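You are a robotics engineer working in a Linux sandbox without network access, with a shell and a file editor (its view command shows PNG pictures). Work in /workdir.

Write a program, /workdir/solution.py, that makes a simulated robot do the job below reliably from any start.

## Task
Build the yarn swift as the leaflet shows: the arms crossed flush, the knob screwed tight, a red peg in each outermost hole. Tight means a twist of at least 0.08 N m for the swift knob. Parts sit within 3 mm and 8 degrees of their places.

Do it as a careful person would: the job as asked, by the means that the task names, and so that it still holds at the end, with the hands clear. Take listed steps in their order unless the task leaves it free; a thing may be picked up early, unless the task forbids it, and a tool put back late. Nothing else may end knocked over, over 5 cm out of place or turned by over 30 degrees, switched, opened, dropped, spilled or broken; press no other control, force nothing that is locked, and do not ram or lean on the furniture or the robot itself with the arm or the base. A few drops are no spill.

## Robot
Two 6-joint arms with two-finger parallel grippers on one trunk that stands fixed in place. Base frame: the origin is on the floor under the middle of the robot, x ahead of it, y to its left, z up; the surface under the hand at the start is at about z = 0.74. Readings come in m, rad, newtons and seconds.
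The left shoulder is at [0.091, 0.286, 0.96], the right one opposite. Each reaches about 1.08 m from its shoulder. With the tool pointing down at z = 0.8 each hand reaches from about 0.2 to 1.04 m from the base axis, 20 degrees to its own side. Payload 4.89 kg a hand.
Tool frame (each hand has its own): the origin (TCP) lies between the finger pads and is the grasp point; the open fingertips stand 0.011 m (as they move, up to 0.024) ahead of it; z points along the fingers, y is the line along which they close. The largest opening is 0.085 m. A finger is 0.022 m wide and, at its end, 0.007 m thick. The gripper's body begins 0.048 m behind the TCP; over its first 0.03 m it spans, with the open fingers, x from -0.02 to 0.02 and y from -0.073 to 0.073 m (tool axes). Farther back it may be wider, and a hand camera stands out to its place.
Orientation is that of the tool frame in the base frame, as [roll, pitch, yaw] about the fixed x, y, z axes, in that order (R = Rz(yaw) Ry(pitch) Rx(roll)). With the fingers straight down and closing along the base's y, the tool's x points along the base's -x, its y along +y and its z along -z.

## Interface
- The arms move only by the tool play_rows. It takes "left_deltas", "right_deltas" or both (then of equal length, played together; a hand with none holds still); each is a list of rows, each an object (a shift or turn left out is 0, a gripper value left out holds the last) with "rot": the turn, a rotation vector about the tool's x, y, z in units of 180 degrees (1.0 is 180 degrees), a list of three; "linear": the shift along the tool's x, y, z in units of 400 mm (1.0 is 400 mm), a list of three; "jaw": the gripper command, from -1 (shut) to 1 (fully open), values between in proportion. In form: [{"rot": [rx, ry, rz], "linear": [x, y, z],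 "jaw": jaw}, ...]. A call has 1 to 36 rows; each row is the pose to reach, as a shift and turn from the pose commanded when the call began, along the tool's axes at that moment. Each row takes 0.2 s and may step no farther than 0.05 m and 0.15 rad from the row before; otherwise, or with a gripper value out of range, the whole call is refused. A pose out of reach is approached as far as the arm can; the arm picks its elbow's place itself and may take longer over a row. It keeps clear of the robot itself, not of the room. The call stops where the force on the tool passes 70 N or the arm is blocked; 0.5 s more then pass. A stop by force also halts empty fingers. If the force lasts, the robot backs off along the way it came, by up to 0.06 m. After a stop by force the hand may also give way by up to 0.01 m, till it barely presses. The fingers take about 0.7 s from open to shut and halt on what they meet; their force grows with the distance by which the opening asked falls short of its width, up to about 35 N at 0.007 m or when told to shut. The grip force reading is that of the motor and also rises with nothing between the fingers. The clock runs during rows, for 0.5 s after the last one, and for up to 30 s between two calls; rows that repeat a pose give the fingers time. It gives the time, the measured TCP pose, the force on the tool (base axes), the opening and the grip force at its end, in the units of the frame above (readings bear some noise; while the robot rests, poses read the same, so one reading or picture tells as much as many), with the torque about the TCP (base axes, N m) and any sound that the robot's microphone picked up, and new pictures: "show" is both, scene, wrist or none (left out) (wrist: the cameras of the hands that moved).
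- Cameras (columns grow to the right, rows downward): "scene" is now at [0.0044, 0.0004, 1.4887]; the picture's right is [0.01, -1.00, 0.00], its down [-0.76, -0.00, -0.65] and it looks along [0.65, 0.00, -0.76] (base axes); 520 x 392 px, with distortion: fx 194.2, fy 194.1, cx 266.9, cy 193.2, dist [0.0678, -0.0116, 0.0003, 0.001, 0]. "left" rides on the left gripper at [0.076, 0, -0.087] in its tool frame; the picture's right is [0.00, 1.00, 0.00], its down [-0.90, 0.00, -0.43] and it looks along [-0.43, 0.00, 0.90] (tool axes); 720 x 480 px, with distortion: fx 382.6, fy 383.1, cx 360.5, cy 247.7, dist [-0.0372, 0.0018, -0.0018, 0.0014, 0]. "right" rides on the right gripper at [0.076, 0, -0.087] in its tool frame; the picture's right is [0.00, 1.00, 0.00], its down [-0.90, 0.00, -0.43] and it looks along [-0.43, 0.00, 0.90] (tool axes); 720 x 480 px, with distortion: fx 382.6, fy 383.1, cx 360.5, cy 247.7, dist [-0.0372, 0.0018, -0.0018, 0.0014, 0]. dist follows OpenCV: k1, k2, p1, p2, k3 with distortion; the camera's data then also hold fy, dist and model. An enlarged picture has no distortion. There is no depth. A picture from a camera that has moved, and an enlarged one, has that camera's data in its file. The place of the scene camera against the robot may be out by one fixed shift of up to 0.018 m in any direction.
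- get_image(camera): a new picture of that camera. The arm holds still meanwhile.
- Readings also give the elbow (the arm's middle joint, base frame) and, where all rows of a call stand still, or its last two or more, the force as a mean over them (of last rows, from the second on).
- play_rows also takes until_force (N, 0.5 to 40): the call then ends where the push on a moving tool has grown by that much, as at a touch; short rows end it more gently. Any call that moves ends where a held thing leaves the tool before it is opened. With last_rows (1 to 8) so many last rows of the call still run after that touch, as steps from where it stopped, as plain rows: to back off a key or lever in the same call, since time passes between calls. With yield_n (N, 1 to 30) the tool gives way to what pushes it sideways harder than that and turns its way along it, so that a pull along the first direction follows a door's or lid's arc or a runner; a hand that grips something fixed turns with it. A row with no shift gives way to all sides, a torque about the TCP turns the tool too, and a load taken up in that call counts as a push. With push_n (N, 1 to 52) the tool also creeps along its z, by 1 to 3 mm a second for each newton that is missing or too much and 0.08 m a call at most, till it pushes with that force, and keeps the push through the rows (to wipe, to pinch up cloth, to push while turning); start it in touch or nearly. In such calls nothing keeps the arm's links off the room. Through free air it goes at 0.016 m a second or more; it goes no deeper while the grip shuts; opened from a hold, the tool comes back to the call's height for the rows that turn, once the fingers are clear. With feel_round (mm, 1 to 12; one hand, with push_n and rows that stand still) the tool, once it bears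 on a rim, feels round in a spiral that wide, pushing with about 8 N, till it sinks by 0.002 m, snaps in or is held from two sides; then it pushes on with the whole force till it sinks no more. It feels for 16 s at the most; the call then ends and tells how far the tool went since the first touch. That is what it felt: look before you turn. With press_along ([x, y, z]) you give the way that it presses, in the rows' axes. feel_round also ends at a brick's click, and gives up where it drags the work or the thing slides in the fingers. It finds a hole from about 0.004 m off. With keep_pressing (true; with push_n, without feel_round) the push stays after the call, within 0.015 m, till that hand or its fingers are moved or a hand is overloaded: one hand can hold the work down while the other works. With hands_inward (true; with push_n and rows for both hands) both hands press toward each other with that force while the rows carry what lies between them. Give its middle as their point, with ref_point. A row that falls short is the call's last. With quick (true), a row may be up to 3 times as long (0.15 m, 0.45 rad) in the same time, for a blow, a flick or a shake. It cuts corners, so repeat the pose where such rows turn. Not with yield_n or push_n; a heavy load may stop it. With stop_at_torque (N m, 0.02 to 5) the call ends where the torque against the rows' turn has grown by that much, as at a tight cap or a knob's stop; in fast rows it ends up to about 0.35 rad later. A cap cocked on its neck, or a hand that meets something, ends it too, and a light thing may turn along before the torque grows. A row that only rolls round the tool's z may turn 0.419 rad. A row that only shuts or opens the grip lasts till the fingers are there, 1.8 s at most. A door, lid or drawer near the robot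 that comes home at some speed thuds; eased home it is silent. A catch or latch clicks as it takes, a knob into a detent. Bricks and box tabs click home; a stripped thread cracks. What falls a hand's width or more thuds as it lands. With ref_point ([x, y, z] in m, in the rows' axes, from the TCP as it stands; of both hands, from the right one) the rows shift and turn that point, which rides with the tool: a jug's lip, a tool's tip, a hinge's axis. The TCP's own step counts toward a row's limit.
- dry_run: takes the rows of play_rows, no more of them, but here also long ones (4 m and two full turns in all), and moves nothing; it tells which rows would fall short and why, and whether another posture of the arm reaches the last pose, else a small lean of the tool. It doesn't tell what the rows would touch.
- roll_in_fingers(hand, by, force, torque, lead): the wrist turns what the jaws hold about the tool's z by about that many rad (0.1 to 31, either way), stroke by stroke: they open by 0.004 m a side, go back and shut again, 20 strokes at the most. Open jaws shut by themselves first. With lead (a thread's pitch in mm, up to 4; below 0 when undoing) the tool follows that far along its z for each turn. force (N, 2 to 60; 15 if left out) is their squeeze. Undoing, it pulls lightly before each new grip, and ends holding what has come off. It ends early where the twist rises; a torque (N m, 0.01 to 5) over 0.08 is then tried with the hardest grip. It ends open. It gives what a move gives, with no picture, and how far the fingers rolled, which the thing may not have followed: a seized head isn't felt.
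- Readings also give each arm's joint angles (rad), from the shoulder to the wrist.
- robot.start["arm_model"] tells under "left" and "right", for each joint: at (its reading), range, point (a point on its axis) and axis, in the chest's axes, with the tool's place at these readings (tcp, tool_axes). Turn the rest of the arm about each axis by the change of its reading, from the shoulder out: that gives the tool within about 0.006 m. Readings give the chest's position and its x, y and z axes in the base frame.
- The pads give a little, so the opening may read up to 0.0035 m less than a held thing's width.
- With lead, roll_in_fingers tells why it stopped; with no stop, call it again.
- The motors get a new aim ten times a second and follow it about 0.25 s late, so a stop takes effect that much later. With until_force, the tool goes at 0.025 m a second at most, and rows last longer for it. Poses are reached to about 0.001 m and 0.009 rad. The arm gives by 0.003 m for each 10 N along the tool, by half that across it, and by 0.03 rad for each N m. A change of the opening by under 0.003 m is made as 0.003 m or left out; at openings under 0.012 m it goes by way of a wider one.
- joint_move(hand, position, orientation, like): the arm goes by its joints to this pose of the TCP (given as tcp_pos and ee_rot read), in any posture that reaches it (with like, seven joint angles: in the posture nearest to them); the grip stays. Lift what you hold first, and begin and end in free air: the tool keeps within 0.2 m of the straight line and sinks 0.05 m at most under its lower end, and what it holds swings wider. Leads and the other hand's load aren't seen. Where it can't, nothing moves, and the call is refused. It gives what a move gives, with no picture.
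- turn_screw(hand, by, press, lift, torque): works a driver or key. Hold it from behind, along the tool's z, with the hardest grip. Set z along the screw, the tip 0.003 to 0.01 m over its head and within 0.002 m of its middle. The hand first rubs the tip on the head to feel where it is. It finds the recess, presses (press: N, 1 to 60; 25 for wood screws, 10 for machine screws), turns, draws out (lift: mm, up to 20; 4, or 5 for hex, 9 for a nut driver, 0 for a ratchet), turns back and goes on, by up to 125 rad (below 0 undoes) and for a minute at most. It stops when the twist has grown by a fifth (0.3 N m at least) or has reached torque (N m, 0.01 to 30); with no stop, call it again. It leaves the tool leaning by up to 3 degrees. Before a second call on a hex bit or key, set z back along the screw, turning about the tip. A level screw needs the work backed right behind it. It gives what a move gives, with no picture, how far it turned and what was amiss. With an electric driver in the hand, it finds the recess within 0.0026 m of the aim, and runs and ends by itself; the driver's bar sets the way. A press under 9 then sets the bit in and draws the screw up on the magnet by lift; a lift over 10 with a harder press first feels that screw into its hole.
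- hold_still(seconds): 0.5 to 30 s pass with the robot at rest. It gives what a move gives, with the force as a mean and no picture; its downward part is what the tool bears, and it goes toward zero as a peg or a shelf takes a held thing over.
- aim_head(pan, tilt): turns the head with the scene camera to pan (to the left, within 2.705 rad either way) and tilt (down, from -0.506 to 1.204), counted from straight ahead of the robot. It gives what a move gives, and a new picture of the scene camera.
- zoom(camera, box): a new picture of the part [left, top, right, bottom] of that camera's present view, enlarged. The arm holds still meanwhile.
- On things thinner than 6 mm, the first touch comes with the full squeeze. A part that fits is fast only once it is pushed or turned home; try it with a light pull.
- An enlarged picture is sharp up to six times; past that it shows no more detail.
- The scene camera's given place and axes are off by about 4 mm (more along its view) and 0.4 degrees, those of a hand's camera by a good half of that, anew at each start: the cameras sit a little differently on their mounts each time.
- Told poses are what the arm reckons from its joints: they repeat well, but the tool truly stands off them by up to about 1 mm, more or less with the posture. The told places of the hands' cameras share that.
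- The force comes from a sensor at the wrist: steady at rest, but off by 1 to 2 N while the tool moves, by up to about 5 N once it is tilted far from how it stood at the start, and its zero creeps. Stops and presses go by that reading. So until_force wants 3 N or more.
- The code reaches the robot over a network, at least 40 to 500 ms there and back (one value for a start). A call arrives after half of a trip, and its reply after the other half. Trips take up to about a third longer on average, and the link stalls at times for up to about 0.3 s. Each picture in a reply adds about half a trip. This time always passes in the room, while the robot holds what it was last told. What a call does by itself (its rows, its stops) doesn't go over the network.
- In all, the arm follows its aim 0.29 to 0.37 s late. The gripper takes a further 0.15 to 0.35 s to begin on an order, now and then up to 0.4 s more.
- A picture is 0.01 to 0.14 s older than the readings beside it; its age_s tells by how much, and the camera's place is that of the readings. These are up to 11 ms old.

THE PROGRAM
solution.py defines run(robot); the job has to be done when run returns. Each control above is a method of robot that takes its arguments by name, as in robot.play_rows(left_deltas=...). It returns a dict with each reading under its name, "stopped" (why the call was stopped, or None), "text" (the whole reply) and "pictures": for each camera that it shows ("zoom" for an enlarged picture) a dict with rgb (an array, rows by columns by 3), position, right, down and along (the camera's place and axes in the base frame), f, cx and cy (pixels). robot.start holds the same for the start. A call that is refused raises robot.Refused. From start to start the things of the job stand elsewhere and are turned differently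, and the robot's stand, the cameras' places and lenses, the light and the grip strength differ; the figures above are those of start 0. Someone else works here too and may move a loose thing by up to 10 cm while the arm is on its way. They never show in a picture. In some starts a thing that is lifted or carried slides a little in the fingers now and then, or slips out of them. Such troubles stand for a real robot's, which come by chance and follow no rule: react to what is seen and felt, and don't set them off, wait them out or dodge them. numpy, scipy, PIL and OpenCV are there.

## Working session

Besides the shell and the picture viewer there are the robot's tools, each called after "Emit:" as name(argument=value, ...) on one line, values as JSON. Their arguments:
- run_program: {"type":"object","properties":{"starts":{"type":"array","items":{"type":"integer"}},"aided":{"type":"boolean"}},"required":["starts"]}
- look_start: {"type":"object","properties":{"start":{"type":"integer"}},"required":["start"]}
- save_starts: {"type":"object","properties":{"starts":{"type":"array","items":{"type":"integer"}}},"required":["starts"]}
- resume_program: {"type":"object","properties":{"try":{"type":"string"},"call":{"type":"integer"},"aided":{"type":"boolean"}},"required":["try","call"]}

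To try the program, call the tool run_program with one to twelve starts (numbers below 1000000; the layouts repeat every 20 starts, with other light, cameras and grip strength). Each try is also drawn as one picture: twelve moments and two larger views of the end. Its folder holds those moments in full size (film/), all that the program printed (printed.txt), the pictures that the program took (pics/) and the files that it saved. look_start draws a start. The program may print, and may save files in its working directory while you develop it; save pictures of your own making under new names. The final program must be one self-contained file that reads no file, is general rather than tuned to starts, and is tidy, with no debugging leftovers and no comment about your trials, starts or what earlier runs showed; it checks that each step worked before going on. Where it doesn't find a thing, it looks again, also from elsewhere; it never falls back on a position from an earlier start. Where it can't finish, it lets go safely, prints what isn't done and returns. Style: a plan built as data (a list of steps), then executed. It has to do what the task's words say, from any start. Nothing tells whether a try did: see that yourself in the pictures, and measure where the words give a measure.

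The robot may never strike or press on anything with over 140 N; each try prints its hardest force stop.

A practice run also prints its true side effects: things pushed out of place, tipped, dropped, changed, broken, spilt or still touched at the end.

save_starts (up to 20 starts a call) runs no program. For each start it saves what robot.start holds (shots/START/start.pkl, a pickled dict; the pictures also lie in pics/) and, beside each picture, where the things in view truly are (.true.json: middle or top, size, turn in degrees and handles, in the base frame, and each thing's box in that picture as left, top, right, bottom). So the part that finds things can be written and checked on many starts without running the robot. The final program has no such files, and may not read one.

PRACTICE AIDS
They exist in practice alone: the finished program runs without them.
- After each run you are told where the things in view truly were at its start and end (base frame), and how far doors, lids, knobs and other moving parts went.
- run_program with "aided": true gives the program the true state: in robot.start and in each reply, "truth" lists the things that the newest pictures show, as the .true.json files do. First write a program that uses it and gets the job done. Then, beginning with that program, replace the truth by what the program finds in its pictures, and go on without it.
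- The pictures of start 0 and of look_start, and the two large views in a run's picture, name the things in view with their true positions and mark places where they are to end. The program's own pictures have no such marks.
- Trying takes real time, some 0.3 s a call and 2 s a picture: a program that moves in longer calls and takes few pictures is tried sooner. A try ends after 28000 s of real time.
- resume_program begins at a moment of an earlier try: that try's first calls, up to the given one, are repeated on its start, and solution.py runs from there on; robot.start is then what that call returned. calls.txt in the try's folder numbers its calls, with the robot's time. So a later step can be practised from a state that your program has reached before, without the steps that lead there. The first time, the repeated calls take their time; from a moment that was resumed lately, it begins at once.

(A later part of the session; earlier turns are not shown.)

```bash
cd /workdir; cat src/e_hand.py src/g_mover.py src/i_handler.py
```

```text
# ---------------------------------------------------------------- the robot's hands

class Link:
    """The robot and its latest readings."""

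    def __init__(self, robot):
        self.robot, self.reading = robot, dict(robot.start)

    def call(self, control, **arguments):
        try:
            reply = getattr(self.robot, control)(**arguments)
        except self.robot.Refused as refusal:
            raise Trouble(f"{control} was refused: {refusal}")
        self.reading.update(reply)
        return reply

    def picture(self, camera, box=None):
        if box is None:
            return self.call("get_image", camera=camera)["pictures"][camera]
        return self.call("zoom", camera=camera, box=box)["pictures"]["zoom"]


@dataclass
class Posture:
    """An arm's heading, the tool's twist from it, the reach to spare and the wrist's three joints."""
    bearing: float
    twist: float
    spare: float
    joints: np.ndarray


class Hand:
    """One arm with its gripper and its camera."""
    widest = 0.085

    def __init__(self, link, side):
        self.link, self.side = link, side
        self.outward = 1 if side == "left" else -1
        start = link.robot.start
        self.shoulder = np.add(start["chest position"], start["arm_model"][side]["point"][0])
        self.parked = downward((0.36, 0.355 * self.outward - 0.025, 1.22), 0.0)
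        self.lens = View(start["pictures"][side])
        self.lens_place = inverse(self.pose) @ self.lens.told
        self.mount = np.zeros(6)
        self.load, self.balks = None, []

    def reads(self, name):
        return np.array(self.link.reading[f"{self.side}_{name}"], float)

    @property
    def pose(self):
        return pose(self.reads("tcp_pos"), Rotation.from_euler("xyz", self.reads("ee_rot")).as_matrix())

    @property
    def width(self):
        return float(self.reads("width"))

    def posture(self, tool):
        last = apply(tool, (0, 0, -0.242))
        x, y, _ = last - self.shoulder
        span = np.sqrt(max(x * x + y * y - 0.133 ** 2, 0))
        bearing = np.arctan2(y, x) + self.outward * np.arctan2(0.133, span)
        left = heading(bearing + np.pi / 2)
        ahead = unit(np.cross(tool[:3, 2], left))
        middle = last - 0.1 * ahead
        first = middle + 0.127 * self.outward * left
        twist = np.arctan2(-ahead @ tool[:3, 1], -ahead @ tool[:3, 0])
        reach = np.linalg.norm(first - self.shoulder)
        spare = min(0.817 - reach, reach - 0.16, span - 0.15)
        return Posture(bearing, twist, spare, np.array([first, middle, last]))

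    def strain(self, tool, posture):
        """How awkward the pose is for the arm itself, which includes having fallen short of one like it."""
        to_other_shoulder = np.linalg.norm(posture.joints - self.shoulder * (1, -1, 1), axis=1).min()
        balks = sum(apart(tool, goal) < 0.08 and np.linalg.norm(turn_between(tool, goal)) < 0.3 for goal in self.balks)
        return (shortfall(posture.spare, 0.05, 0.005) + shortfall(-abs(posture.twist), -2.2, -2.9)
                + shortfall(to_other_shoulder, 0.32, 0.25) + 10 * min(balks, 3))

    def within_reach(self, tool):
        """The tool pose, drawn in toward the shoulder if the arm would be all but stretched."""
        posture = self.posture(tool)
        inward = (self.shoulder - posture.joints[0]) * (1, 1, 0)
        return shifted(tool, unit(inward) * np.clip(0.02 - posture.spare, 0, 0.05) * (np.linalg.norm(inward) > 0.5))

    def path(self, start, end, pace=0.03):
        """Rows from start to end, eased at both ends; the wrist turns the way that it is free to."""
        yaws = [posture.bearing + posture.twist for posture in map(self.posture, (start, end))]
        leans = [upright(0, 0, 0, -yaw) @ p for yaw, p in zip(yaws, (start, end))]
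        shift, spin, lean = end[:3, 3] - start[:3, 3], yaws[1] - yaws[0], turn_between(*leans)
        count = int(max(np.linalg.norm(shift) / pace, (abs(spin) + np.linalg.norm(lean)) / 0.09)) + 1
        shares = np.arange(1, count + 1) / count
        return [pose(start[:3, 3] + s * shift, turn((yaws[0] + s * spin) * UP) @ leans[0][:3, :3] @ turn(s * lean))
                for s in shares * shares * (3 - 2 * shares)]

    def play(self, poses, width=None, **options):
        """Plays the poses as rows. Tells why the call was stopped, if it was."""
        start = self.pose
        rows = [{"linear": (apply(inverse(start), p[:3, 3]) / 0.4).tolist(),
                 "rot": (turn_between(start, p) / np.pi).tolist()} for p in poses]
        if width is not None:
            rows = [dict(row, jaw=float(np.clip(2 * width / self.widest - 1, -1, 1))) for row in rows]
        stopped = self.link.call("play_rows", **{f"{self.side}_deltas": rows}, **options)["stopped"]
        if self.load and (self.width < 0.4 * self.load.grip.width or "left the tool" in (stopped or "")):
            thing = self.release()
            self.set_jaws(thing.grip.width + 0.014)  # or they would close on whatever is there
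            raise thing.missed("slipped out of the fingers")
        return stopped

    def move(self, goal, width=None, pace=0.03):
        poses = self.path(self.pose, goal, pace)
        if len(poses) > 30:
            self.move(poses[len(poses) // 2], width, pace)
            return self.move(goal, width, pace)
        stopped = self.play(poses + poses[-1:], width)
        if "left the tool" in (stopped or ""):  # of something that was already let go
            stopped = self.play(self.path(self.pose, goal, pace) + [goal], width)
        if stopped or np.linalg.norm(self.pose[:3, 3] - goal[:3, 3]) > 0.01:
            self.balks.append(goal)
            raise Trouble(f"the {self.side} hand fell short of its goal ({stopped or 'out of reach'})")

    def settle(self, goal, point):
        """Goes to goal, and brings this point of the tool's frame as near its place as the arm's steps allow."""
        self.move(goal, pace=0.015)
        for near_enough in (0.0004, 0.0005, 0.0006, 0.0007, 0.0008):
            off = apply(goal, point) - apply(self.pose, point)
            if np.linalg.norm(off * (1, 1, 0.2)) < near_enough:
                break
            self.move(shifted(self.pose, off))

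    def rise(self, by):
        self.move(shifted(self.pose, by * UP), pace=0.015)

    def draw_back(self, by):
        self.move(backed(self.pose, by), pace=0.015)

    def feel(self, shift, force, step):
        """Shifts the tool slowly. Tells whether it was stopped by a touch on the way."""
        start = self.pose
        count = int(np.clip(np.ceil(np.linalg.norm(shift) / step), 1, 35))
        poses = [shifted(start, shift * k / count) for k in range(1, count + 1)]
        return self.play(poses + poses[-1:], until_force=force) is not None

    def feel_down(self, z, force, step):
        return self.feel((z - self.pose[2, 3]) * UP, force, step)

    def set_jaws(self, width):
        self.play([self.pose] * 3, width)

    def release(self):
        """Notes that the hand no longer has its load, which counts as lost until it is seen again."""
        thing, self.load = self.load, None
        thing.ride(None)
        thing.lost = thing.strayed = True
        return thing

    def look(self, point=None, radius=None, screens=()):
        """A picture from the hand's camera: all of it, or the part within radius of point."""
        tool, box = self.pose, None
        if point is not None:
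            self.lens.told = tool @ self.lens_place
            self.lens.correct(self.mount)
            box = self.lens.box_round(point, radius)
        own = [finger.grown(0.001).at(tool) for finger in fingers(self.width)]
        return View(self.link.picture(self.side, box), self.mount, own + list(screens))


# ---------------------------------------------------------------- getting about

class Mover:
    """Takes the hands about over the table, one at a time."""

    def __init__(self, robot):
        self.link = Link(robot)
        self.hands = {side: Hand(self.link, side) for side in ("left", "right")}
        self.bench = Bench()

    def travel(self, hand, goal, width=None, floor=OVER_ALL):
        """Takes the hand to goal by a free way, once the other hand is parked."""
        self.park(self.other(hand))
        for stop in self.bench.route(hand, goal, floor):
            hand.move(stop, width, pace=0.02 if hand.load else 0.03)

    def park(self, hand):
        if np.abs(hand.pose - hand.parked).max() < 0.02:
            return
        stops = [hand.parked] if self.bench.near is None else self.bench.route(hand, hand.parked, OVER_ALL)
        for stop in stops:
            hand.move(stop)

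    def choose(self, hand, tools, biases, purpose, **options):
        """The best of these tool poses."""
        cost, index = self.bench.best(hand, tools, biases, **options)
        if cost > FORBIDDEN:
            raise Trouble(f"the {hand.side} hand has no room to {purpose}")
        return tools[index]

    def other(self, hand):
        return self.hands["left" if hand.side == "right" else "right"]

    def hand_for(self, *places):
        """The hand that has these places within the easiest reach."""
        return min(self.hands.values(), key=lambda hand: sum(
            np.linalg.norm(place[:2, 3] - hand.shoulder[:2]) ** 4 for place in places))


# ---------------------------------------------------------------- handling parts

@dataclass
class Slide:
    """A way to have slid in the fingers: how far ahead, across and upward, at what tilts, and a fit's play."""
    ranges: tuple
    tilts: tuple
    play: tuple

    def fit(self, views, thing, tool):
        """The best fit of this kind, and how many edge points it explains."""
        pinch, ahead = tool @ pose((0, 0, 0.015)), unit(np.cross(tool[:3, 1], UP))
        axes = np.column_stack([ahead, tool[:3, 1], np.cross(ahead, tool[:3, 1])])
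        tilted = [pinch @ pose(rotation=turn((0, tilt, 0))) @ inverse(pinch) @ thing.pose for tilt in self.tilts]
        found = [search(views, thing.shape, nearby(place, axes, self.ranges, 0.001), 0.001) for place in tilted]
        found.sort(key=lambda fit: -fit.support)
        fits = [refine(views, thing.shape, fit.pose, self.play, axes=axes) for fit in found[:3]]
        counts = [fit.support * sum(len(view.edges(thing.shape, fit.pose)[0]) for view in views) for fit in fits]
        return fits[np.argmax(counts)], max(counts)


SLIDES = [Slide((0, 0, 0), (0.0,), (0.0007, 0.0005, 0.0005, 0.005, 0.01, 0.003)),
          Slide((0, 0, 0.01), (0.0,), (0.0007, 0.0005, 0.003, 0.005, 0.01, 0.003)),
          Slide((0.008, 0, 0.008), np.arange(-0.3, 0.31, 0.03), (0.003, 0.001, 0.003, 0.01, 0.05, 0.01))]


class Handler(Finder):
    """Picks parts up, and turns those that have fallen the right way up again."""

    def pick(self, hand, thing, grasps, margin=0.002):
        """The cost of the best of these grasps for the hand, and that grasp."""
        if not grasps:
            return np.inf, None
        beneath = [thing] + [t for t in self.bench.things.values() if t.is_on(thing)]
        tools, biases = [g.tool for g in grasps], [10 * (1 + g.tool[2, 2]) + g.toil for g in grasps]
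        cost, index = self.bench.best(hand, tools, biases, thing.grip.width + 0.014, beneath, way=0.075, margin=margin)
        return cost, grasps[index]

    def take(self, hand, thing, grasp):
        """Closes the fingers on the thing, after a last close look at it. Gives the force on the empty hand."""
        opening, shape = grasp.width + 0.014, DISC if thing.name == "foot" else thing.shape
        held = inverse(grasp.tool) @ thing.pose
        self.travel(hand, backed(grasp.tool, 0.07), width=opening, floor=OVER_ALL - 0.005)
        roofs = [box for arm in self.bench.arms() if not arm.is_on(thing) for box in arm.screens(-0.001)]
        view = hand.look(apply(thing.pose, shape.height / 2 * UP), thing.close_up, roofs)
        turnable = isinstance(shape, Slat) or abs(thing.pose[2, 2]) < 0.9
        fit = measure(view, shape, thing.pose, (0.003, 0.003, 0, 0, 0, 0.02 * turnable), 0.012)
        note("   close look", thing.name, fit.support, (fit.pose - thing.pose)[:3, 3] * 1000)
        if fit.support < 0.45:
            raise self.slighted(thing, "has moved")
        thing.pose = fit.pose
        tool = thing.pose @ inverse(held)
        hand.settle(backed(tool, 0.06), (0, 0, 0.08))
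        unladen = hand.reads("force")
        touched = hand.feel(tool[:3, 3] - hand.pose[:3, 3], 5.0, 0.004)
        if touched and np.linalg.norm(tool[:3, 3] - hand.pose[:3, 3]) > 0.0025:
            hand.draw_back(0.06)
            raise self.slighted(thing, "is in the fingers' way")
        hand.set_jaws(0.0)
        if abs(hand.width - grasp.width) > 0.003:
            hand.set_jaws(opening)
            hand.draw_back(0.07)
            raise self.slighted(thing, "is not between the fingers")
        self.hold(hand, thing)
        return unladen

    @staticmethod
    def hold(hand, thing):
        """Notes that the hand has the thing; closing has brought it to the middle between the fingers."""
        thing.ride(hand)
        thing.lost = False
        thing.local[1, 3] -= apply(thing.local, thing.grip.height * UP)[1]
        hand.load = thing

    @staticmethod
    def slighted(thing, how):
        """The trouble when a grasp fails; from the second time on the thing counts as lost."""
        thing.slights += 1
        return thing.missed(how) if thing.strayed or thing.slights > 1 else Trouble(f"the {thing.name} {how}")

    def lift(self, hand, unladen):
        """Lifts the load; from under an arm of the swift it is first drawn out sideways."""
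        bench, thing = self.bench, hand.load
        points = np.vstack([thing.points()] + [box.at(hand.pose).points(0.01) for box in fingers(hand.width)])
        if bench.roofed(points):
            hand.rise(0.006)
            cloud, load = bench.cloud([thing]), load_of(hand)

            def toil(shift):
                on_the_way = [shifted(hand.pose, share * shift) for share in np.linspace(0.125, 1, 8)]
                strains = [bench.strain(hand, tool, hand.width, cloud, load, 0.01, -0.01) for tool in on_the_way]
                return np.linalg.norm(shift) + sum(strains) + 10 * FORBIDDEN * bench.roofed(points + shift)

            ways = product((0.03, 0.06, 0.1, 0.16, 0.3), np.radians(range(0, 360, 15)))
            shift = min((far * heading(way) for far, way in ways), key=toil)
            note("   draw out", shift)
            hand.feel(shift, 5.0, 0.005)
        hand.rise(0.015 if thing.name == "foot" else 0.03)
        note("   weight", thing.name, (unladen - hand.reads("force"))[2])
        if thing.name != "foot" and (unladen - hand.reads("force"))[2] > 3.6:
            hand.feel(-0.03 * UP, 8.0, 0.002)
            self.let_go(hand)
            bench["foot"].lost = True
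            raise thing.missed("is caught on something")
        if hand.pose[2, 2] > -0.9:
            hand.draw_back(0.05)

    @staticmethod
    def let_go(hand, back=0.07):
        width = max(hand.width, hand.release().grip.width)
        hand.set_jaws(width + 0.014)
        hand.draw_back(back)

    def fetch(self, thing, goal):
        """Gets the thing into a hand so that it can be built in at goal, and tells which hand."""
        for _ in range(5):
            if isinstance(thing.carrier, Hand):
                if thing.usable:
                    return thing.carrier
                self.put_down(thing.carrier)
            self.find(self.hand_for(thing.pose, goal), thing)
            hand, grasps = self.hand_for(thing.pose, goal), list(thing.grasps())
            cost, grasp = self.pick(hand, thing, [g for g in grasps if g.usable])
            if cost > FORBIDDEN:
                hand, grasp = self.pick_anyhow(thing, grasps)
            thing.usable = grasp.usable
            note("   grasp", thing.name, hand.side, thing.usable, cost, grasp.tool[:3, 2], grasp.toil)
            unladen = self.take(hand, thing, grasp)
            self.lift(hand, unladen)
        raise Trouble(f"the {thing.name} cannot be got the right way up")

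    def pick_anyhow(self, thing, grasps):
        """A hand and a grasp for a part that lies badly; the arms are spun away before a tight one is tried."""
        for margin in (0.002, -0.002, -0.006, -0.01) * bool(grasps):
            picks = {hand: self.pick(hand, thing, grasps, margin) for hand in self.hands.values()}
            hand = min(picks, key=lambda hand: picks[hand][0] - 3 * hand.posture(picks[hand][1].tool).spare)
            note("   anyhow", margin, [p[0] for p in picks.values()])
            if picks[hand][0] < FORBIDDEN:
                return hand, picks[hand][1]
            angle = self.bench.arms() and self.bench.clearing_spin(thing, self.hand_for(self.bench["block"].pose))
            if angle and abs(angle) > 0.1:
                self.spin_arms(angle)
                raise thing.missed("lay too near the swift's arms")
        raise thing.missed("lies where no hand can grip it")

    def spin_arms(self, angle):
        """Takes one of the swift's arms between the fingers and turns it round the spindle."""
        bench, foot = self.bench, self.bench["foot"].pose
        hand, opening = self.hand_for(foot), Slat.width + 0.02
        tools = [arm.pose @ downward((x, 0, 0.005 + finger_reach(Slat.width)), yaw)
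                 for arm, x, yaw in product(bench.arms(), (-0.09, 0.09), (0, np.pi))]
        others = bench.cloud(bench.assembly())
        ends = [bench.strain(hand, spin_about(foot, angle) @ tool, opening, others) for tool in tools]
        tool = self.choose(hand, tools, ends, "spin the arms", width=opening, ignore=bench.arms(), way=0.05)
        note("   spin", angle, tool[:3, 3])
        self.travel(hand, backed(tool, 0.05), opening)
        if not hand.feel_down(tool[2, 3], 3.0, 0.003):
            hand.set_jaws(Slat.width + 0.004)
            hand.play([spin_about(foot, angle * k / 30) @ tool for k in (*range(1, 31), 30)], until_force=5.0)
            lower = bench["lower arm"]
            lower.pose = spin_about(foot, wrap(yaw_of(hand.pose) - yaw_of(tool))) @ lower.pose
            hand.set_jaws(opening)
        hand.draw_back(0.07)
        self.find_swift(hand)

    @staticmethod
    def righting(hand):
        """The tool's pose (over the origin, at yaw 0) that stands the load on the table as upright as it can."""
        thing = hand.load
        across, up = thing.local[:3, 1], thing.local[:3, 2]
        slat, lean = isinstance(thing.shape, Slat), np.arctan2(up[0], -up[2])
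        if abs(up[1]) > 0.7:  # held by its faces: let go past its tipping point, it falls flat
            standing = downward((0, 0, 0), 0.0, np.arctan(-across[0] / across[2]) if slat else 0.0)
            attitudes = [pose(rotation=turn((0.73 * np.sign(up[1]), 0, 0))) @ standing]
        else:
            quarters = (0, 2) if slat or thing.shape in RINGS else (1, 2) if thing.shape is PEG else (0, 1, 2)
            tilts = [lean - np.sign(lean) * k * np.pi / 2 for k in quarters]
            attitudes = [downward((0, 0, 0), 0.0, tilt) for tilt in tilts if abs(tilt) < STEEPEST + 0.1]
        below = np.vstack([apply(thing.local, thing.cloud)] + [box.points() for box in fingers(hand.width)])
        for attitude in attitudes + [downward((0, 0, 0), 0.0, STEEPEST)]:
            tool = at_height(attitude, TABLE - apply(attitude, below)[:, 2].min())
            if min(box.at(tool).points()[:, 2].min() for box in GRIPPER) > TABLE + 0.006:
                break
        return tool

    def put_down(self, hand):
        """Puts the load down on a free spot, turned as far toward upright as this grip allows."""
        thing, bench = hand.load, self.bench
        if isinstance(thing.shape, Slat) and 0.6 < thing.local[2, 2] < 0.85:
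            hand = self.hand_over(hand)
        attitude = self.righting(hand)
        tools = [upright(x, y, 0, yaw) @ attitude for x, y, yaw in product(
            np.arange(0.36, 0.77, 0.04), np.arange(-0.44, 0.41, 0.04), np.radians(np.arange(0, 360, 30)))]
        places = np.array(tools) @ thing.local
        thing.rests += 1
        variety = 0.3 * (thing.rests > 2) * (1 + np.array(tools)[:, :3, 1] @ heading(2.1 * thing.rests))
        biases = (bench.crowding(thing, places) + 0.5 * np.abs(places[:, 0, 2]) + variety
                  + np.linalg.norm(places[:, :2, 3] - thing.pose[:2, 3], axis=1)
                  + 1.5 * np.linalg.norm(places[:, :2, 3] - bench["foot"].pose[:2, 3], axis=1))
        tool = self.choose(hand, tools, biases, f"put the {thing.name} down", width=hand.width + 0.014,
                           ignore=[thing], way=0.075)
        note("   put down", thing.name, tool[:3, 3], tool[:3, 2], (tool @ thing.local)[:3, 2])
        self.travel(hand, shifted(tool, 0.02 * UP))
        hand.feel_down(tool[2, 3] - 0.004, 4.0, 0.002)
        self.let_go(hand)

    def hand_over(self, giver):
        """Turns an arm over: it hangs between the hands, and the other takes it from its other face."""
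        thing, taker = giver.load, self.other(giver)
        self.travel(giver, downward((0.45, 0.0, 1.12), -giver.outward * np.pi / 2, -np.pi / 4))
        self.check_grip(giver, [giver.look()])
        in_part = inverse(thing.local)
        mirrored = pose((-2 * apply(in_part, (0, 0, 0.018))[0], 0, Slat.height), turn((np.pi, 0, 0)))
        tool = thing.pose @ mirrored @ in_part
        taker.move(backed(tool, 0.08), Slat.width + 0.02)
        if not taker.feel(tool[:3, 3] - taker.pose[:3, 3], 6.0, 0.005):
            taker.set_jaws(0.0)
        if abs(taker.width - Slat.width) > 0.003:
            taker.set_jaws(Slat.width + 0.02)
            taker.draw_back(0.08)
            raise Trouble(f"the {taker.side} hand missed the {thing.name}")
        self.hold(taker, giver.release())
        giver.set_jaws(Slat.width + 0.02)
        giver.draw_back(0.1)
        return taker

    @staticmethod
    def check_grip(hand, views):
        """Measures how the load sits in the fingers now, since it may have slid."""
        thing, best, most = hand.load, None, -1.0
        for slide in SLIDES:
            fit, count = slide.fit(views, thing, hand.pose)
            l = inverse(hand.pose) @ fit.pose; note("   in hand", thing.name, round(fit.support, 2), (l[:3, 3] - thing.local[:3, 3]) * 1000, thing.local[:3, :3] @ turn_between(thing.local, l) * 1000)
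            if best is None or (count > 1.1 * most and fit.support > best.support + 0.03):
                best, most = fit, count
        if np.linalg.norm((best.pose - thing.pose)[:3, 3]) > 0.0022: print("   SLID", thing.name, best.support, hand.pose[:3, :3].T @ (best.pose - thing.pose)[:3, 3] * 1000, turn_between(thing.pose, best.pose))
        thing.pose = best.pose
        if best.support < 0.5:
            raise thing.askew("sits askew in the fingers")
```

```bash
cd /workdir; cat src/h_finder.py
```

```text
# ---------------------------------------------------------------- finding things

def measure(view, shape, place, play, slack, reach=0.0015):
    """A shape's exact pose in a picture: the best fit from the likeliest spots within slack of place."""
    grain = max(0.0008, slack / 12)
    places = nearby(place, np.eye(3), (slack, slack, 0), grain)
    scores, fits = view.scores(shape, places, grain), [Fit(place, 0.0)]
    while len(fits) <= 4 and fits[-1].support < 0.85 and scores.max() > 0:
        start = places[np.argmax(scores)]
        fits.append(refine([view], shape, start, play, axes=np.eye(3), reach=reach))
        scores[np.linalg.norm(places[:, :3, 3] - start[:3, 3], axis=1) < 1.6 * grain] = 0
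    return max(fits, key=lambda fit: fit.support)


def triangulated(sights, stamp):
    """The middle and, for a bar, the direction of what was charted from two sides."""
    weights, eyes, normals = [0.01 * np.outer(UP, UP)], [TABLE * UP + stamp.height * UP], [0.05 * UP]
    for view, place in sights:
        ray = unit(place[:3, 3] + stamp.height * UP - view.eye)
        normal = unit(np.cross(ray, place[:3, 0]))
        across = np.eye(3) - np.outer(ray, ray)
        weights.append(np.outer(normal, normal) + 0.05 * across if stamp.length else across)
        eyes.append(view.eye)
        normals.append(normal)
    middle = np.linalg.solve(sum(weights), sum(w @ eye for w, eye in zip(weights, eyes)))
    return middle, np.linalg.svd(np.array(normals))[2][-1]


def attitudes(shape, along):
    """The rotations in which a part may have come to lie, and how far its charted middle may be off."""
    if isinstance(shape, Slat):
        flat = pointing(along) @ turn((0, -np.pi / 2, 0))
        return [flat @ turn((k * np.pi / 2, 0, 0)) for k in range(4)], (0.044, 0.006, 0.006)
    if shape is PEG:
        return [pointing(axis) for axis in (UP, along, -along)], (0.008, 0.008, 0.016)
    leaning = [heading(bearing) * np.cos(rise) + UP * np.sin(rise)
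               for bearing, rise in product(np.arange(0, 6.2, 0.35), (0, 0.35, 1.05))]
    return [pointing(axis) for axis in [UP, -UP] + leaning], (0.006, 0.006, 0.006)


def over_table(thing, place):
    return apply(place, thing.cloud)[:, 2].min() - TABLE


def laid_flat(thing, place):
    """The place, levelled and put on the table, if the thing is close to standing or lying flat there."""
    faces = place[:3, 1:3] if isinstance(thing.shape, Slat) else place[:3, 2:3]
    face = faces[:, np.argmax(np.abs(faces[2]))]
    if abs(face[2]) > np.cos(0.2):
        middle = apply(place, thing.shape.height / 2 * UP)
        rotation = turn(np.cross(face * np.sign(face[2]), UP)) @ place[:3, :3]
        place = pose(middle - rotation[:, 2] * thing.shape.height / 2, rotation)
    height = over_table(thing, place)
    return shifted(place, -height * UP) if height < 0.004 else place


def best_fit(views, thing, middle, rotations, ranges):
    """The best fit of a thing whose middle is within ranges of that point, turned about like one of the rotations."""
    shape = thing.shape
    rough = [search(views, shape, nearby(pose(middle - r[:, 2] * shape.height / 2, r), r, ranges, 0.002), 0.002)
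             for r in rotations]
    play = (0.004, 0.004, 0.004) + ((0.2, 0.05, 0.05) if isinstance(shape, Slat) else (0.2, 0.2, 0))
    fits = [refine(views, shape, fit.pose, play, reach=0.004)
            for fit in rough[:2] + sorted(rough[2:], key=lambda fit: -fit.support)[:4]]
    for fit in fits:
        fit.support -= 50 * max(-0.002 - over_table(thing, fit.pose), 0)
    return max(fits, key=lambda fit: fit.support)


def resting_pose(thing, sights, props):
    """How the thing lies, from pictures from two sides and its place on their charts; it may lean on the props."""
    shape, views, slat = thing.shape, [view for view, _ in sights], isinstance(thing.shape, Slat)
    middle, along = triangulated(sights, thing.stamp)
    rotations, ranges = attitudes(shape, along)
    fit = best_fit(views, thing, middle, rotations, ranges)
    rocks = (np.arange(-4, 5) * 0.35, (0, -0.06, 0.06)) if slat else ((0, -0.2, 0.2),) * 2
    for _ in range(2):
        if fit.support < 0.75:
            rocked = [fit.pose[:3, :3] @ turn((roll, pitch, 0)) for roll, pitch in product(*rocks)]
            again = best_fit(views, thing, apply(fit.pose, shape.height / 2 * UP), rocked, ranges)
            fit = again if again.support > fit.support + 0.02 else fit
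    turned_over = fit.pose @ pose(shape.height * UP, turn((np.pi, 0, 0)))
    if slat:
        notch = shape.part(lambda x: np.abs(x) < 0.016, 0.001)
        fit.pose = max(fit.pose, turned_over, key=lambda p: sum(view.match(notch, p, 4).support for view in views))
    elif shape in RINGS and fit.pose[2, 2] < 0:
        fit.pose = turned_over
    play = 0.002, 0.002, 0.001, 0, 0, 0.02
    flat = refine(views, shape, laid_flat(thing, fit.pose), play, axes=np.eye(3), reach=0.003)
    flat.pose = laid_flat(thing, flat.pose)
    note("   flat", fit.support, fit.pose[:3, 2], flat.support, (flat.pose - fit.pose)[:3, 3] * 1000)
    propped = min(box.distance(apply(fit.pose, thing.cloud)) for box in props) < 0.004
    return flat if flat.support > fit.support - (0.15 if propped else 0.35) else fit


class Finder(Mover):
    """Keeps the bench in step with what the cameras see."""

    def __init__(self, robot):
        super().__init__(robot)
        self.head_shift = None

    def head_view(self, box, screens=()):
        picture = self.link.picture("scene", box)
        shift = 0.0 if self.head_shift is None else self.head_shift
        return View(dict(picture, position=picture["position"] + shift), screens=screens)

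    def head_views(self):
        """Enlarged pictures of the four quarters of the table, and the head camera's whole view."""
        for hand in self.hands.values():
            self.park(hand)
        whole = self.head_view(None)
        screens = [box.grown(0.01).at(hand.pose) for hand in self.hands.values()
                   for box in GRIPPER + fingers(hand.width) + load_of(hand)]
        screens += [Box((-0.2, -0.16, 0), (0.085, 0.16, 0.05), pose(hand.shoulder)) for hand in self.hands.values()]
        views = []
        for x, y in product(((0.17, 0.6), (0.55, 1.12)), ((-0.68, 0.05), (-0.01, 0.72))):
            pixels = whole.project(Box((x[0], y[0], TABLE), (x[1], y[1], TABLE)).points())
            box = np.r_[np.maximum(pixels.min(0), 0), np.minimum(pixels.max(0), whole.size)]
            views.append(self.head_view(box.astype(int).tolist(), screens))
        return views, whole

    def survey(self):
        """Finds the table's edges and everything on it."""
        bench = self.bench
        views, whole = self.head_views()
        near, far = Chart(views, (0.12, -0.7), (1.15, 0.78)).table_edges()
        score, place = Chart(views, (0.5, near[1]), far - (0.1, 0.015)).find(bench["leaflet"].stamp)[0]
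        if score < bench["leaflet"].stamp.least:
            self.look_elsewhere("the leaflet was not found")
        bench["leaflet"].pose, bench.near, bench.far = place, near, far
        chart = bench.chart(views)
        found = {name: chart.find(bench[name].stamp)[0] for name in ("foot", "block")}
        slats = chart.find(bench["lower arm"].stamp, count=2)
        found["upper arm"], found["lower arm"] = sorted(slats, key=lambda slat: self.notch_shows(whole, slat[1]))
        large = [Thing(name, bench[name].shape, place=place) for name, (_, place) in found.items()]
        chart = bench.chart(views, hidden=large)
        found.update({name: chart.find(bench[name].stamp)[0] for name in ("rest", "collar", "knob")})
        missing = [name for name, (score, _) in found.items() if score < bench[name].stamp.least]
        note("   survey", score, {name: round(float(score), 2) for name, (score, _) in found.items()})
        if missing:
            bench.near = None
            self.look_elsewhere("not found on the table: " + ", ".join(missing))
        for name, (_, place) in found.items():
            bench[name].pose = place

    def look_elsewhere(self, reason):
        """Shifts the head and the parked hands, so that the next survey sees other things."""
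        for hand in self.hands.values():
            hand.parked = shifted(hand.parked, (-0.02, 0, 0.03))
        pan = self.link.reading["head pan, tilt"][0]
        self.link.call("aim_head", pan=-0.15 if pan > 0 else 0.15, tilt=0.9)
        raise Trouble(reason)

    def notch_shows(self, whole, place):
        """How much better the arm at place fits with its notch up than with its notch down."""
        view = self.head_view(whole.box_round(place[:3, 3], 0.2))
        ends = Slat(True, lambda x: np.abs(x) > 0.016)
        place = measure(view, ends, place, (0.005, 0.005, 0.01, 0, 0, 0.03), 0.012, reach=0.005).pose
        up, down = (view.match(Slat(face, lambda x: np.abs(x) < 0.016, 0.001), place, 3) for face in (True, False))
        note("   notch", place[:2, 3], up.support, down.support)
        return up.support - down.support

    def look_down(self, hand, place, height, bias):
        """A picture of a place from a hand over it; bias tells how badly a heading of the hand would do."""
        tools, biases = [], []
        asides = (-0.12, 0.12) if hand.load else (0.0,)  # to see past the load
        for up, back, aside, yaw in product((0.0, 0.06), (0.03, 0.13, 0.23), asides, np.radians(range(0, 360, 30))):
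            tools.append(downward((*place[:2, 3], height + up), yaw) @ pose((back, aside, 0)))
            biases.append(bias(heading(yaw)) + 3 * up + 8 * back)
        tool = self.choose(hand, tools, biases, "look", width=hand.width, ignore=[hand.load], load=load_of(hand))
        self.travel(hand, tool, width=None if hand.load else hand.widest)
        return hand.look(screens=hand.load.screens(0.004) if hand.load else ())

    def take_note(self, chart, near, wanted=None):
        """Follows the things near a place to where the chart shows them. Tells how far each one seen is off."""
        offsets = {}
        for thing in dict.fromkeys(self.bench.charted() + [wanted] * bool(wanted)):
            if thing is wanted or (apart(thing.pose, near) < 0.3 and thing.name != "foot"):
                score, place = chart.find(thing.stamp, near=thing.pose, within=0.13)[0]
                if score > thing.stamp.least + 0.1 * (thing is not wanted):
                    offsets[thing] = (place[:3, 3] - thing.pose[:3, 3]) * (1, 1, 0)
                    thing.follow(place)
        return offsets

    def spot(self, hand, thing):
        """Looks down on where an upright thing was, and notes where it and its neighbours are now."""
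        bench = self.bench
        along = thing.pose[:3, 0] * bool(thing.stamp.length)
        for miss, height in enumerate((0.99, 1.08, 1.02)):
            if miss == 2:
                alike = [t for t in bench.known([thing] + bench.assembly()) if thing.stamp.colour in t.colours]
                score, place = bench.chart(self.head_views()[0], hidden=alike).find(thing.stamp)[0]
                if score < thing.stamp.least:
                    break
                thing.follow(place)
            view = self.look_down(hand, thing.pose, height, lambda way: (way @ along) ** 2)
            mounted = [t for t in bench.assembly() if t.built and thing.name != "foot"]
            chart = bench.chart([view], thing.pose, mounted)
            offsets = self.take_note(chart, thing.pose, thing)
            if thing in offsets:
                self.align_head(offsets)
                return view, chart
        return None, None

    def align_head(self, offsets):
        """The first look from a hand tells by how much the head camera's charts are shifted."""
        bench = self.bench
        if self.head_shift is None:
            self.head_shift = shift = np.clip(np.median(list(offsets.values()), axis=0), -0.02, 0.02)
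            note("   head shift", shift * 1000, len(offsets))
            bench.near, bench.far = bench.near + shift[:2], bench.far + shift[:2]
            for thing in bench.charted() + [bench["leaflet"]]:
                if thing not in offsets:
                    thing.pose = shifted(thing.pose, shift)

    def find_swift(self, hand):
        """Finds the foot and how the arms on it are turned; gives the picture in which it did."""
        foot, arms = self.bench["foot"], self.bench.arms()
        foot.pose = upright(*foot.pose[:2, 3], TABLE, yaw_of(foot.pose))
        view, _ = self.spot(hand, foot)
        fit = view and measure(view, DISC, foot.pose, (0.005, 0.005, 0.008, 0, 0, 0), 0.015, reach=0.003)
        if not fit or fit.support < 0.4 - 0.06 * len(arms):
            raise foot.missed("is not to be seen")
        note("   disc", fit.support, len(arms))
        foot.follow(fit.pose)
        if arms:
            self.find_cross(view, np.pi / 2 / len(arms))
        foot.lost = False
        return view

    def find_cross(self, view, within):
        """Notes how far the arms have spun on the spindle."""
        lower, fit = self.bench["lower arm"], Fit(None, -1.0)
        ends = lower.shape.part(lambda x: np.abs(x) > 0.016)
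        steps = np.array([upright(0, 0, 0, angle) for angle in np.arange(-0.08, 0.081, 0.008)])
        for tilt in (0.0, 0.04, -0.04, 0.08, -0.08, 0.12, -0.12):  # a loose arm tips if something lies on it
            tipped = pose(0.019 * abs(tilt) * UP, turn((0, tilt, 0)))
            spins = [lower.pose @ upright(0, 0, 0, angle) @ steps @ tipped for angle in np.arange(-within, within, 0.15)]
            rough = max((search([view], ends, places, 0.0015) for places in spins), key=lambda fit: fit.support)
            fine = refine([view], ends, rough.pose, (0.001, 0.001, 0.001, 0.01, 0.01, 0.02), reach=0.002)
            fit = max(fit, fine, key=lambda fit: fit.support)
            if fit.support > 0.55:
                break
        note("   cross", fit.support, wrap(yaw_of(fit.pose) - yaw_of(lower.pose)))
        if fit.support < 0.4:
            raise self.bench["foot"].missed("does not show its arms as it should")
        lower.pose = lower.pose @ upright(0, 0, 0, wrap(yaw_of(fit.pose) - yaw_of(lower.pose)))

    def find(self, hand, thing):
        """Makes sure where a part lies before the hand goes for it."""
        if thing.name == "foot":
            self.find_swift(hand)
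        elif not thing.strayed:
            view, chart = self.spot(hand, thing.carrier or thing)
            if view is None:
                thing.missed("is not where it was")
            elif thing.name == "washer":
                bar = chart.find(Stamp("wood", 0.013, 0.018, 0.06), near=thing.pose, within=0.005)[0][1]
                thing.carrier.pose = upright(*thing.carrier.pose[:3, 3], yaw_of(bar))
            elif isinstance(thing.shape, Slat):
                thing.pose = measure(view, thing.shape, thing.pose, (0.005, 0.005, 0, 0, 0, 0.03), 0.01, 0.005).pose
        if thing.lost:
            self.locate(thing)

    def locate(self, thing):
        """Finds a part that has fallen or strayed, however it lies."""
        hidden = self.alike(thing)
        for guess in self.guesses(thing, hidden):
            sights = self.sights(thing, guess, hidden)
            if len(sights) < 2:
                continue
            fit = resting_pose(thing, sights, self.bench.boxes([thing]))
            print("   located", thing.name, fit.support, fit.pose[:3, 3], fit.pose[:3, 2])
            if fit.support > 0.5:
                thing.ride(None, fit.pose)
                thing.lost = False
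                return
            if fit.support < 0.25:
                hidden.append(Thing("false trail", thing.shape, place=fit.pose))
        raise Trouble(f"the {thing.name} is nowhere to be seen")

    def alike(self, thing):
        """The things that could be mistaken for it on a chart."""
        spindle = Thing("spindle", THREAD, "white", place=self.bench["foot"].pose)
        return [t for t in self.bench.known([thing]) + [spindle] if thing.stamp.colour in t.colours]

    def likeliest(self, chart, stamp, guess):
        """The best (score, place) for a part that may lie flat, show its narrow side or rest on top of the swift."""
        score, place = chart.find(replace(stamp, width=0.55 * stamp.width), near=guess)[0]
        found = chart.find(stamp, near=guess) + [(0.8 * score, place)]
        score, place = chart.find(stamp, near=guess, level=0.09)[0]
        tops = [arm.pose @ pose((x, 0, 0)) for arm in self.bench.arms() for x in np.arange(-0.18, 0.19, 0.02)]
        if min(apart(place, top) for top in tops + [self.bench["foot"].pose]) < 0.03:
            found.append((score, place))
        return max(found, key=lambda match: match[0])

    def guesses(self, thing, hidden):
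        """Places to look: where the thing was last, where the head camera sees its like, and all over."""
        yield thing.pose
        yield self.bench.chart(self.head_views()[0], None, hidden, thing.stamp.colour).find(thing.stamp)[0][1]
        for x, y in [*product((0.4, 0.7), (-0.35, 0.0, 0.35)), (0.85, -0.45), (0.55, -0.6), (0.85, 0.35)]:
            yield upright(x, y, TABLE)

    def sights(self, thing, guess, hidden):
        """Up to two enlarged pictures of the thing from different sides, each with its place on their chart."""
        bench, stamp = self.bench, thing.stamp
        sights, ways, along = [], [], guess[:3, 0] * isinstance(thing.shape, Slat)
        for attempt in range(5):
            if len(sights) == 2 or (attempt == 3 and not sights):
                break
            hand = self.hand_for(guess) if not sights else hand
            view = self.look_down(hand, guess, 0.97, lambda way: (way @ along) ** 2 + sum(
                2 * max(way @ used + 0.5, 0) ** 2 for used in ways))
            ways.append(-hand.pose[:3, 0])
            if attempt == 0:
                self.take_note(bench.chart([view], guess, [t for t in bench.assembly() if t.built]), guess)
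            score, place = self.likeliest(bench.chart([view], guess, hidden, stamp.colour), stamp, guess)
            note("   sight", score, place[:2, 3], apart(place, guess))
            if score > 0.36:
                ray = [shifted(place, (view.eye - place[:3, 3]) * share) for share in np.arange(0, 0.41, 0.05)]
                nearest = min(ray if thing.shape is PEG else [place], key=lambda spot: apart(spot, guess))
                if apart(nearest, guess) < 0.12:
                    radius = max(stamp.length, stamp.width) / 2 + 0.02
                    sights.append((hand.look(nearest[:3, 3] + stamp.height * UP, radius, bench.boxes([thing])), place))
                guess, along = nearest, place[:3, 0] * bool(stamp.length)
        return sights

    def calibrate(self, side):
        """Finds how the hand's camera sits on its mount, from the foot seen from several sides."""
        hand, foot = self.hands[side], self.bench["foot"]
        sights = [(self.find_swift(hand), DISC)]
        x, y = foot.pose[:2, 3]
        for yaw in hand.posture(hand.pose).bearing + np.array([-1.3, 0.0, 1.3]):
            self.travel(hand, downward((x, y, 0.92), yaw))
            sights += [(hand.look((x, y, TABLE + 0.02), 0.085), DISC), (hand.look((x, y, 0.847), 0.02), THREAD)]
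        values = np.r_[hand.mount, x, y]
        for slack in (0.008, 0.001):
            fits = []
            for view, shape in sights:
                view.correct(values[:6])
                play, reach = (0.003, 0.003, 0.006 * (shape is DISC), 0, 0, 0), 0.003 if shape is DISC else 0.0015
                fit = view.match(shape, measure(view, shape, upright(*values[6:], TABLE), play, slack, reach).pose, 4)
                fits += [(view, fit)] * bool(fit.support > 0.4)

            def errors(v):
                for view, _ in fits:
                    view.correct(v[:6])
                misfits = [view.errors(fit, upright(*v[6:], TABLE), 1.5) for view, fit in fits]
                return np.concatenate(misfits + [v[:3] / 0.004, v[3:6] / 0.005])

            values = least_squares(errors, values, x_scale=0.001).x
        note("   calibration", len(fits), np.sqrt(np.sum(errors(values) ** 2) / 36 / max(len(fits), 1)))
        if len(fits) < 6 or np.sum(errors(values) ** 2) > 50 * len(fits):
            raise Trouble(f"the {side} camera's pictures of the foot disagree")
        hand.mount = values[:6]
        foot.follow(upright(*values[6:], TABLE))
```

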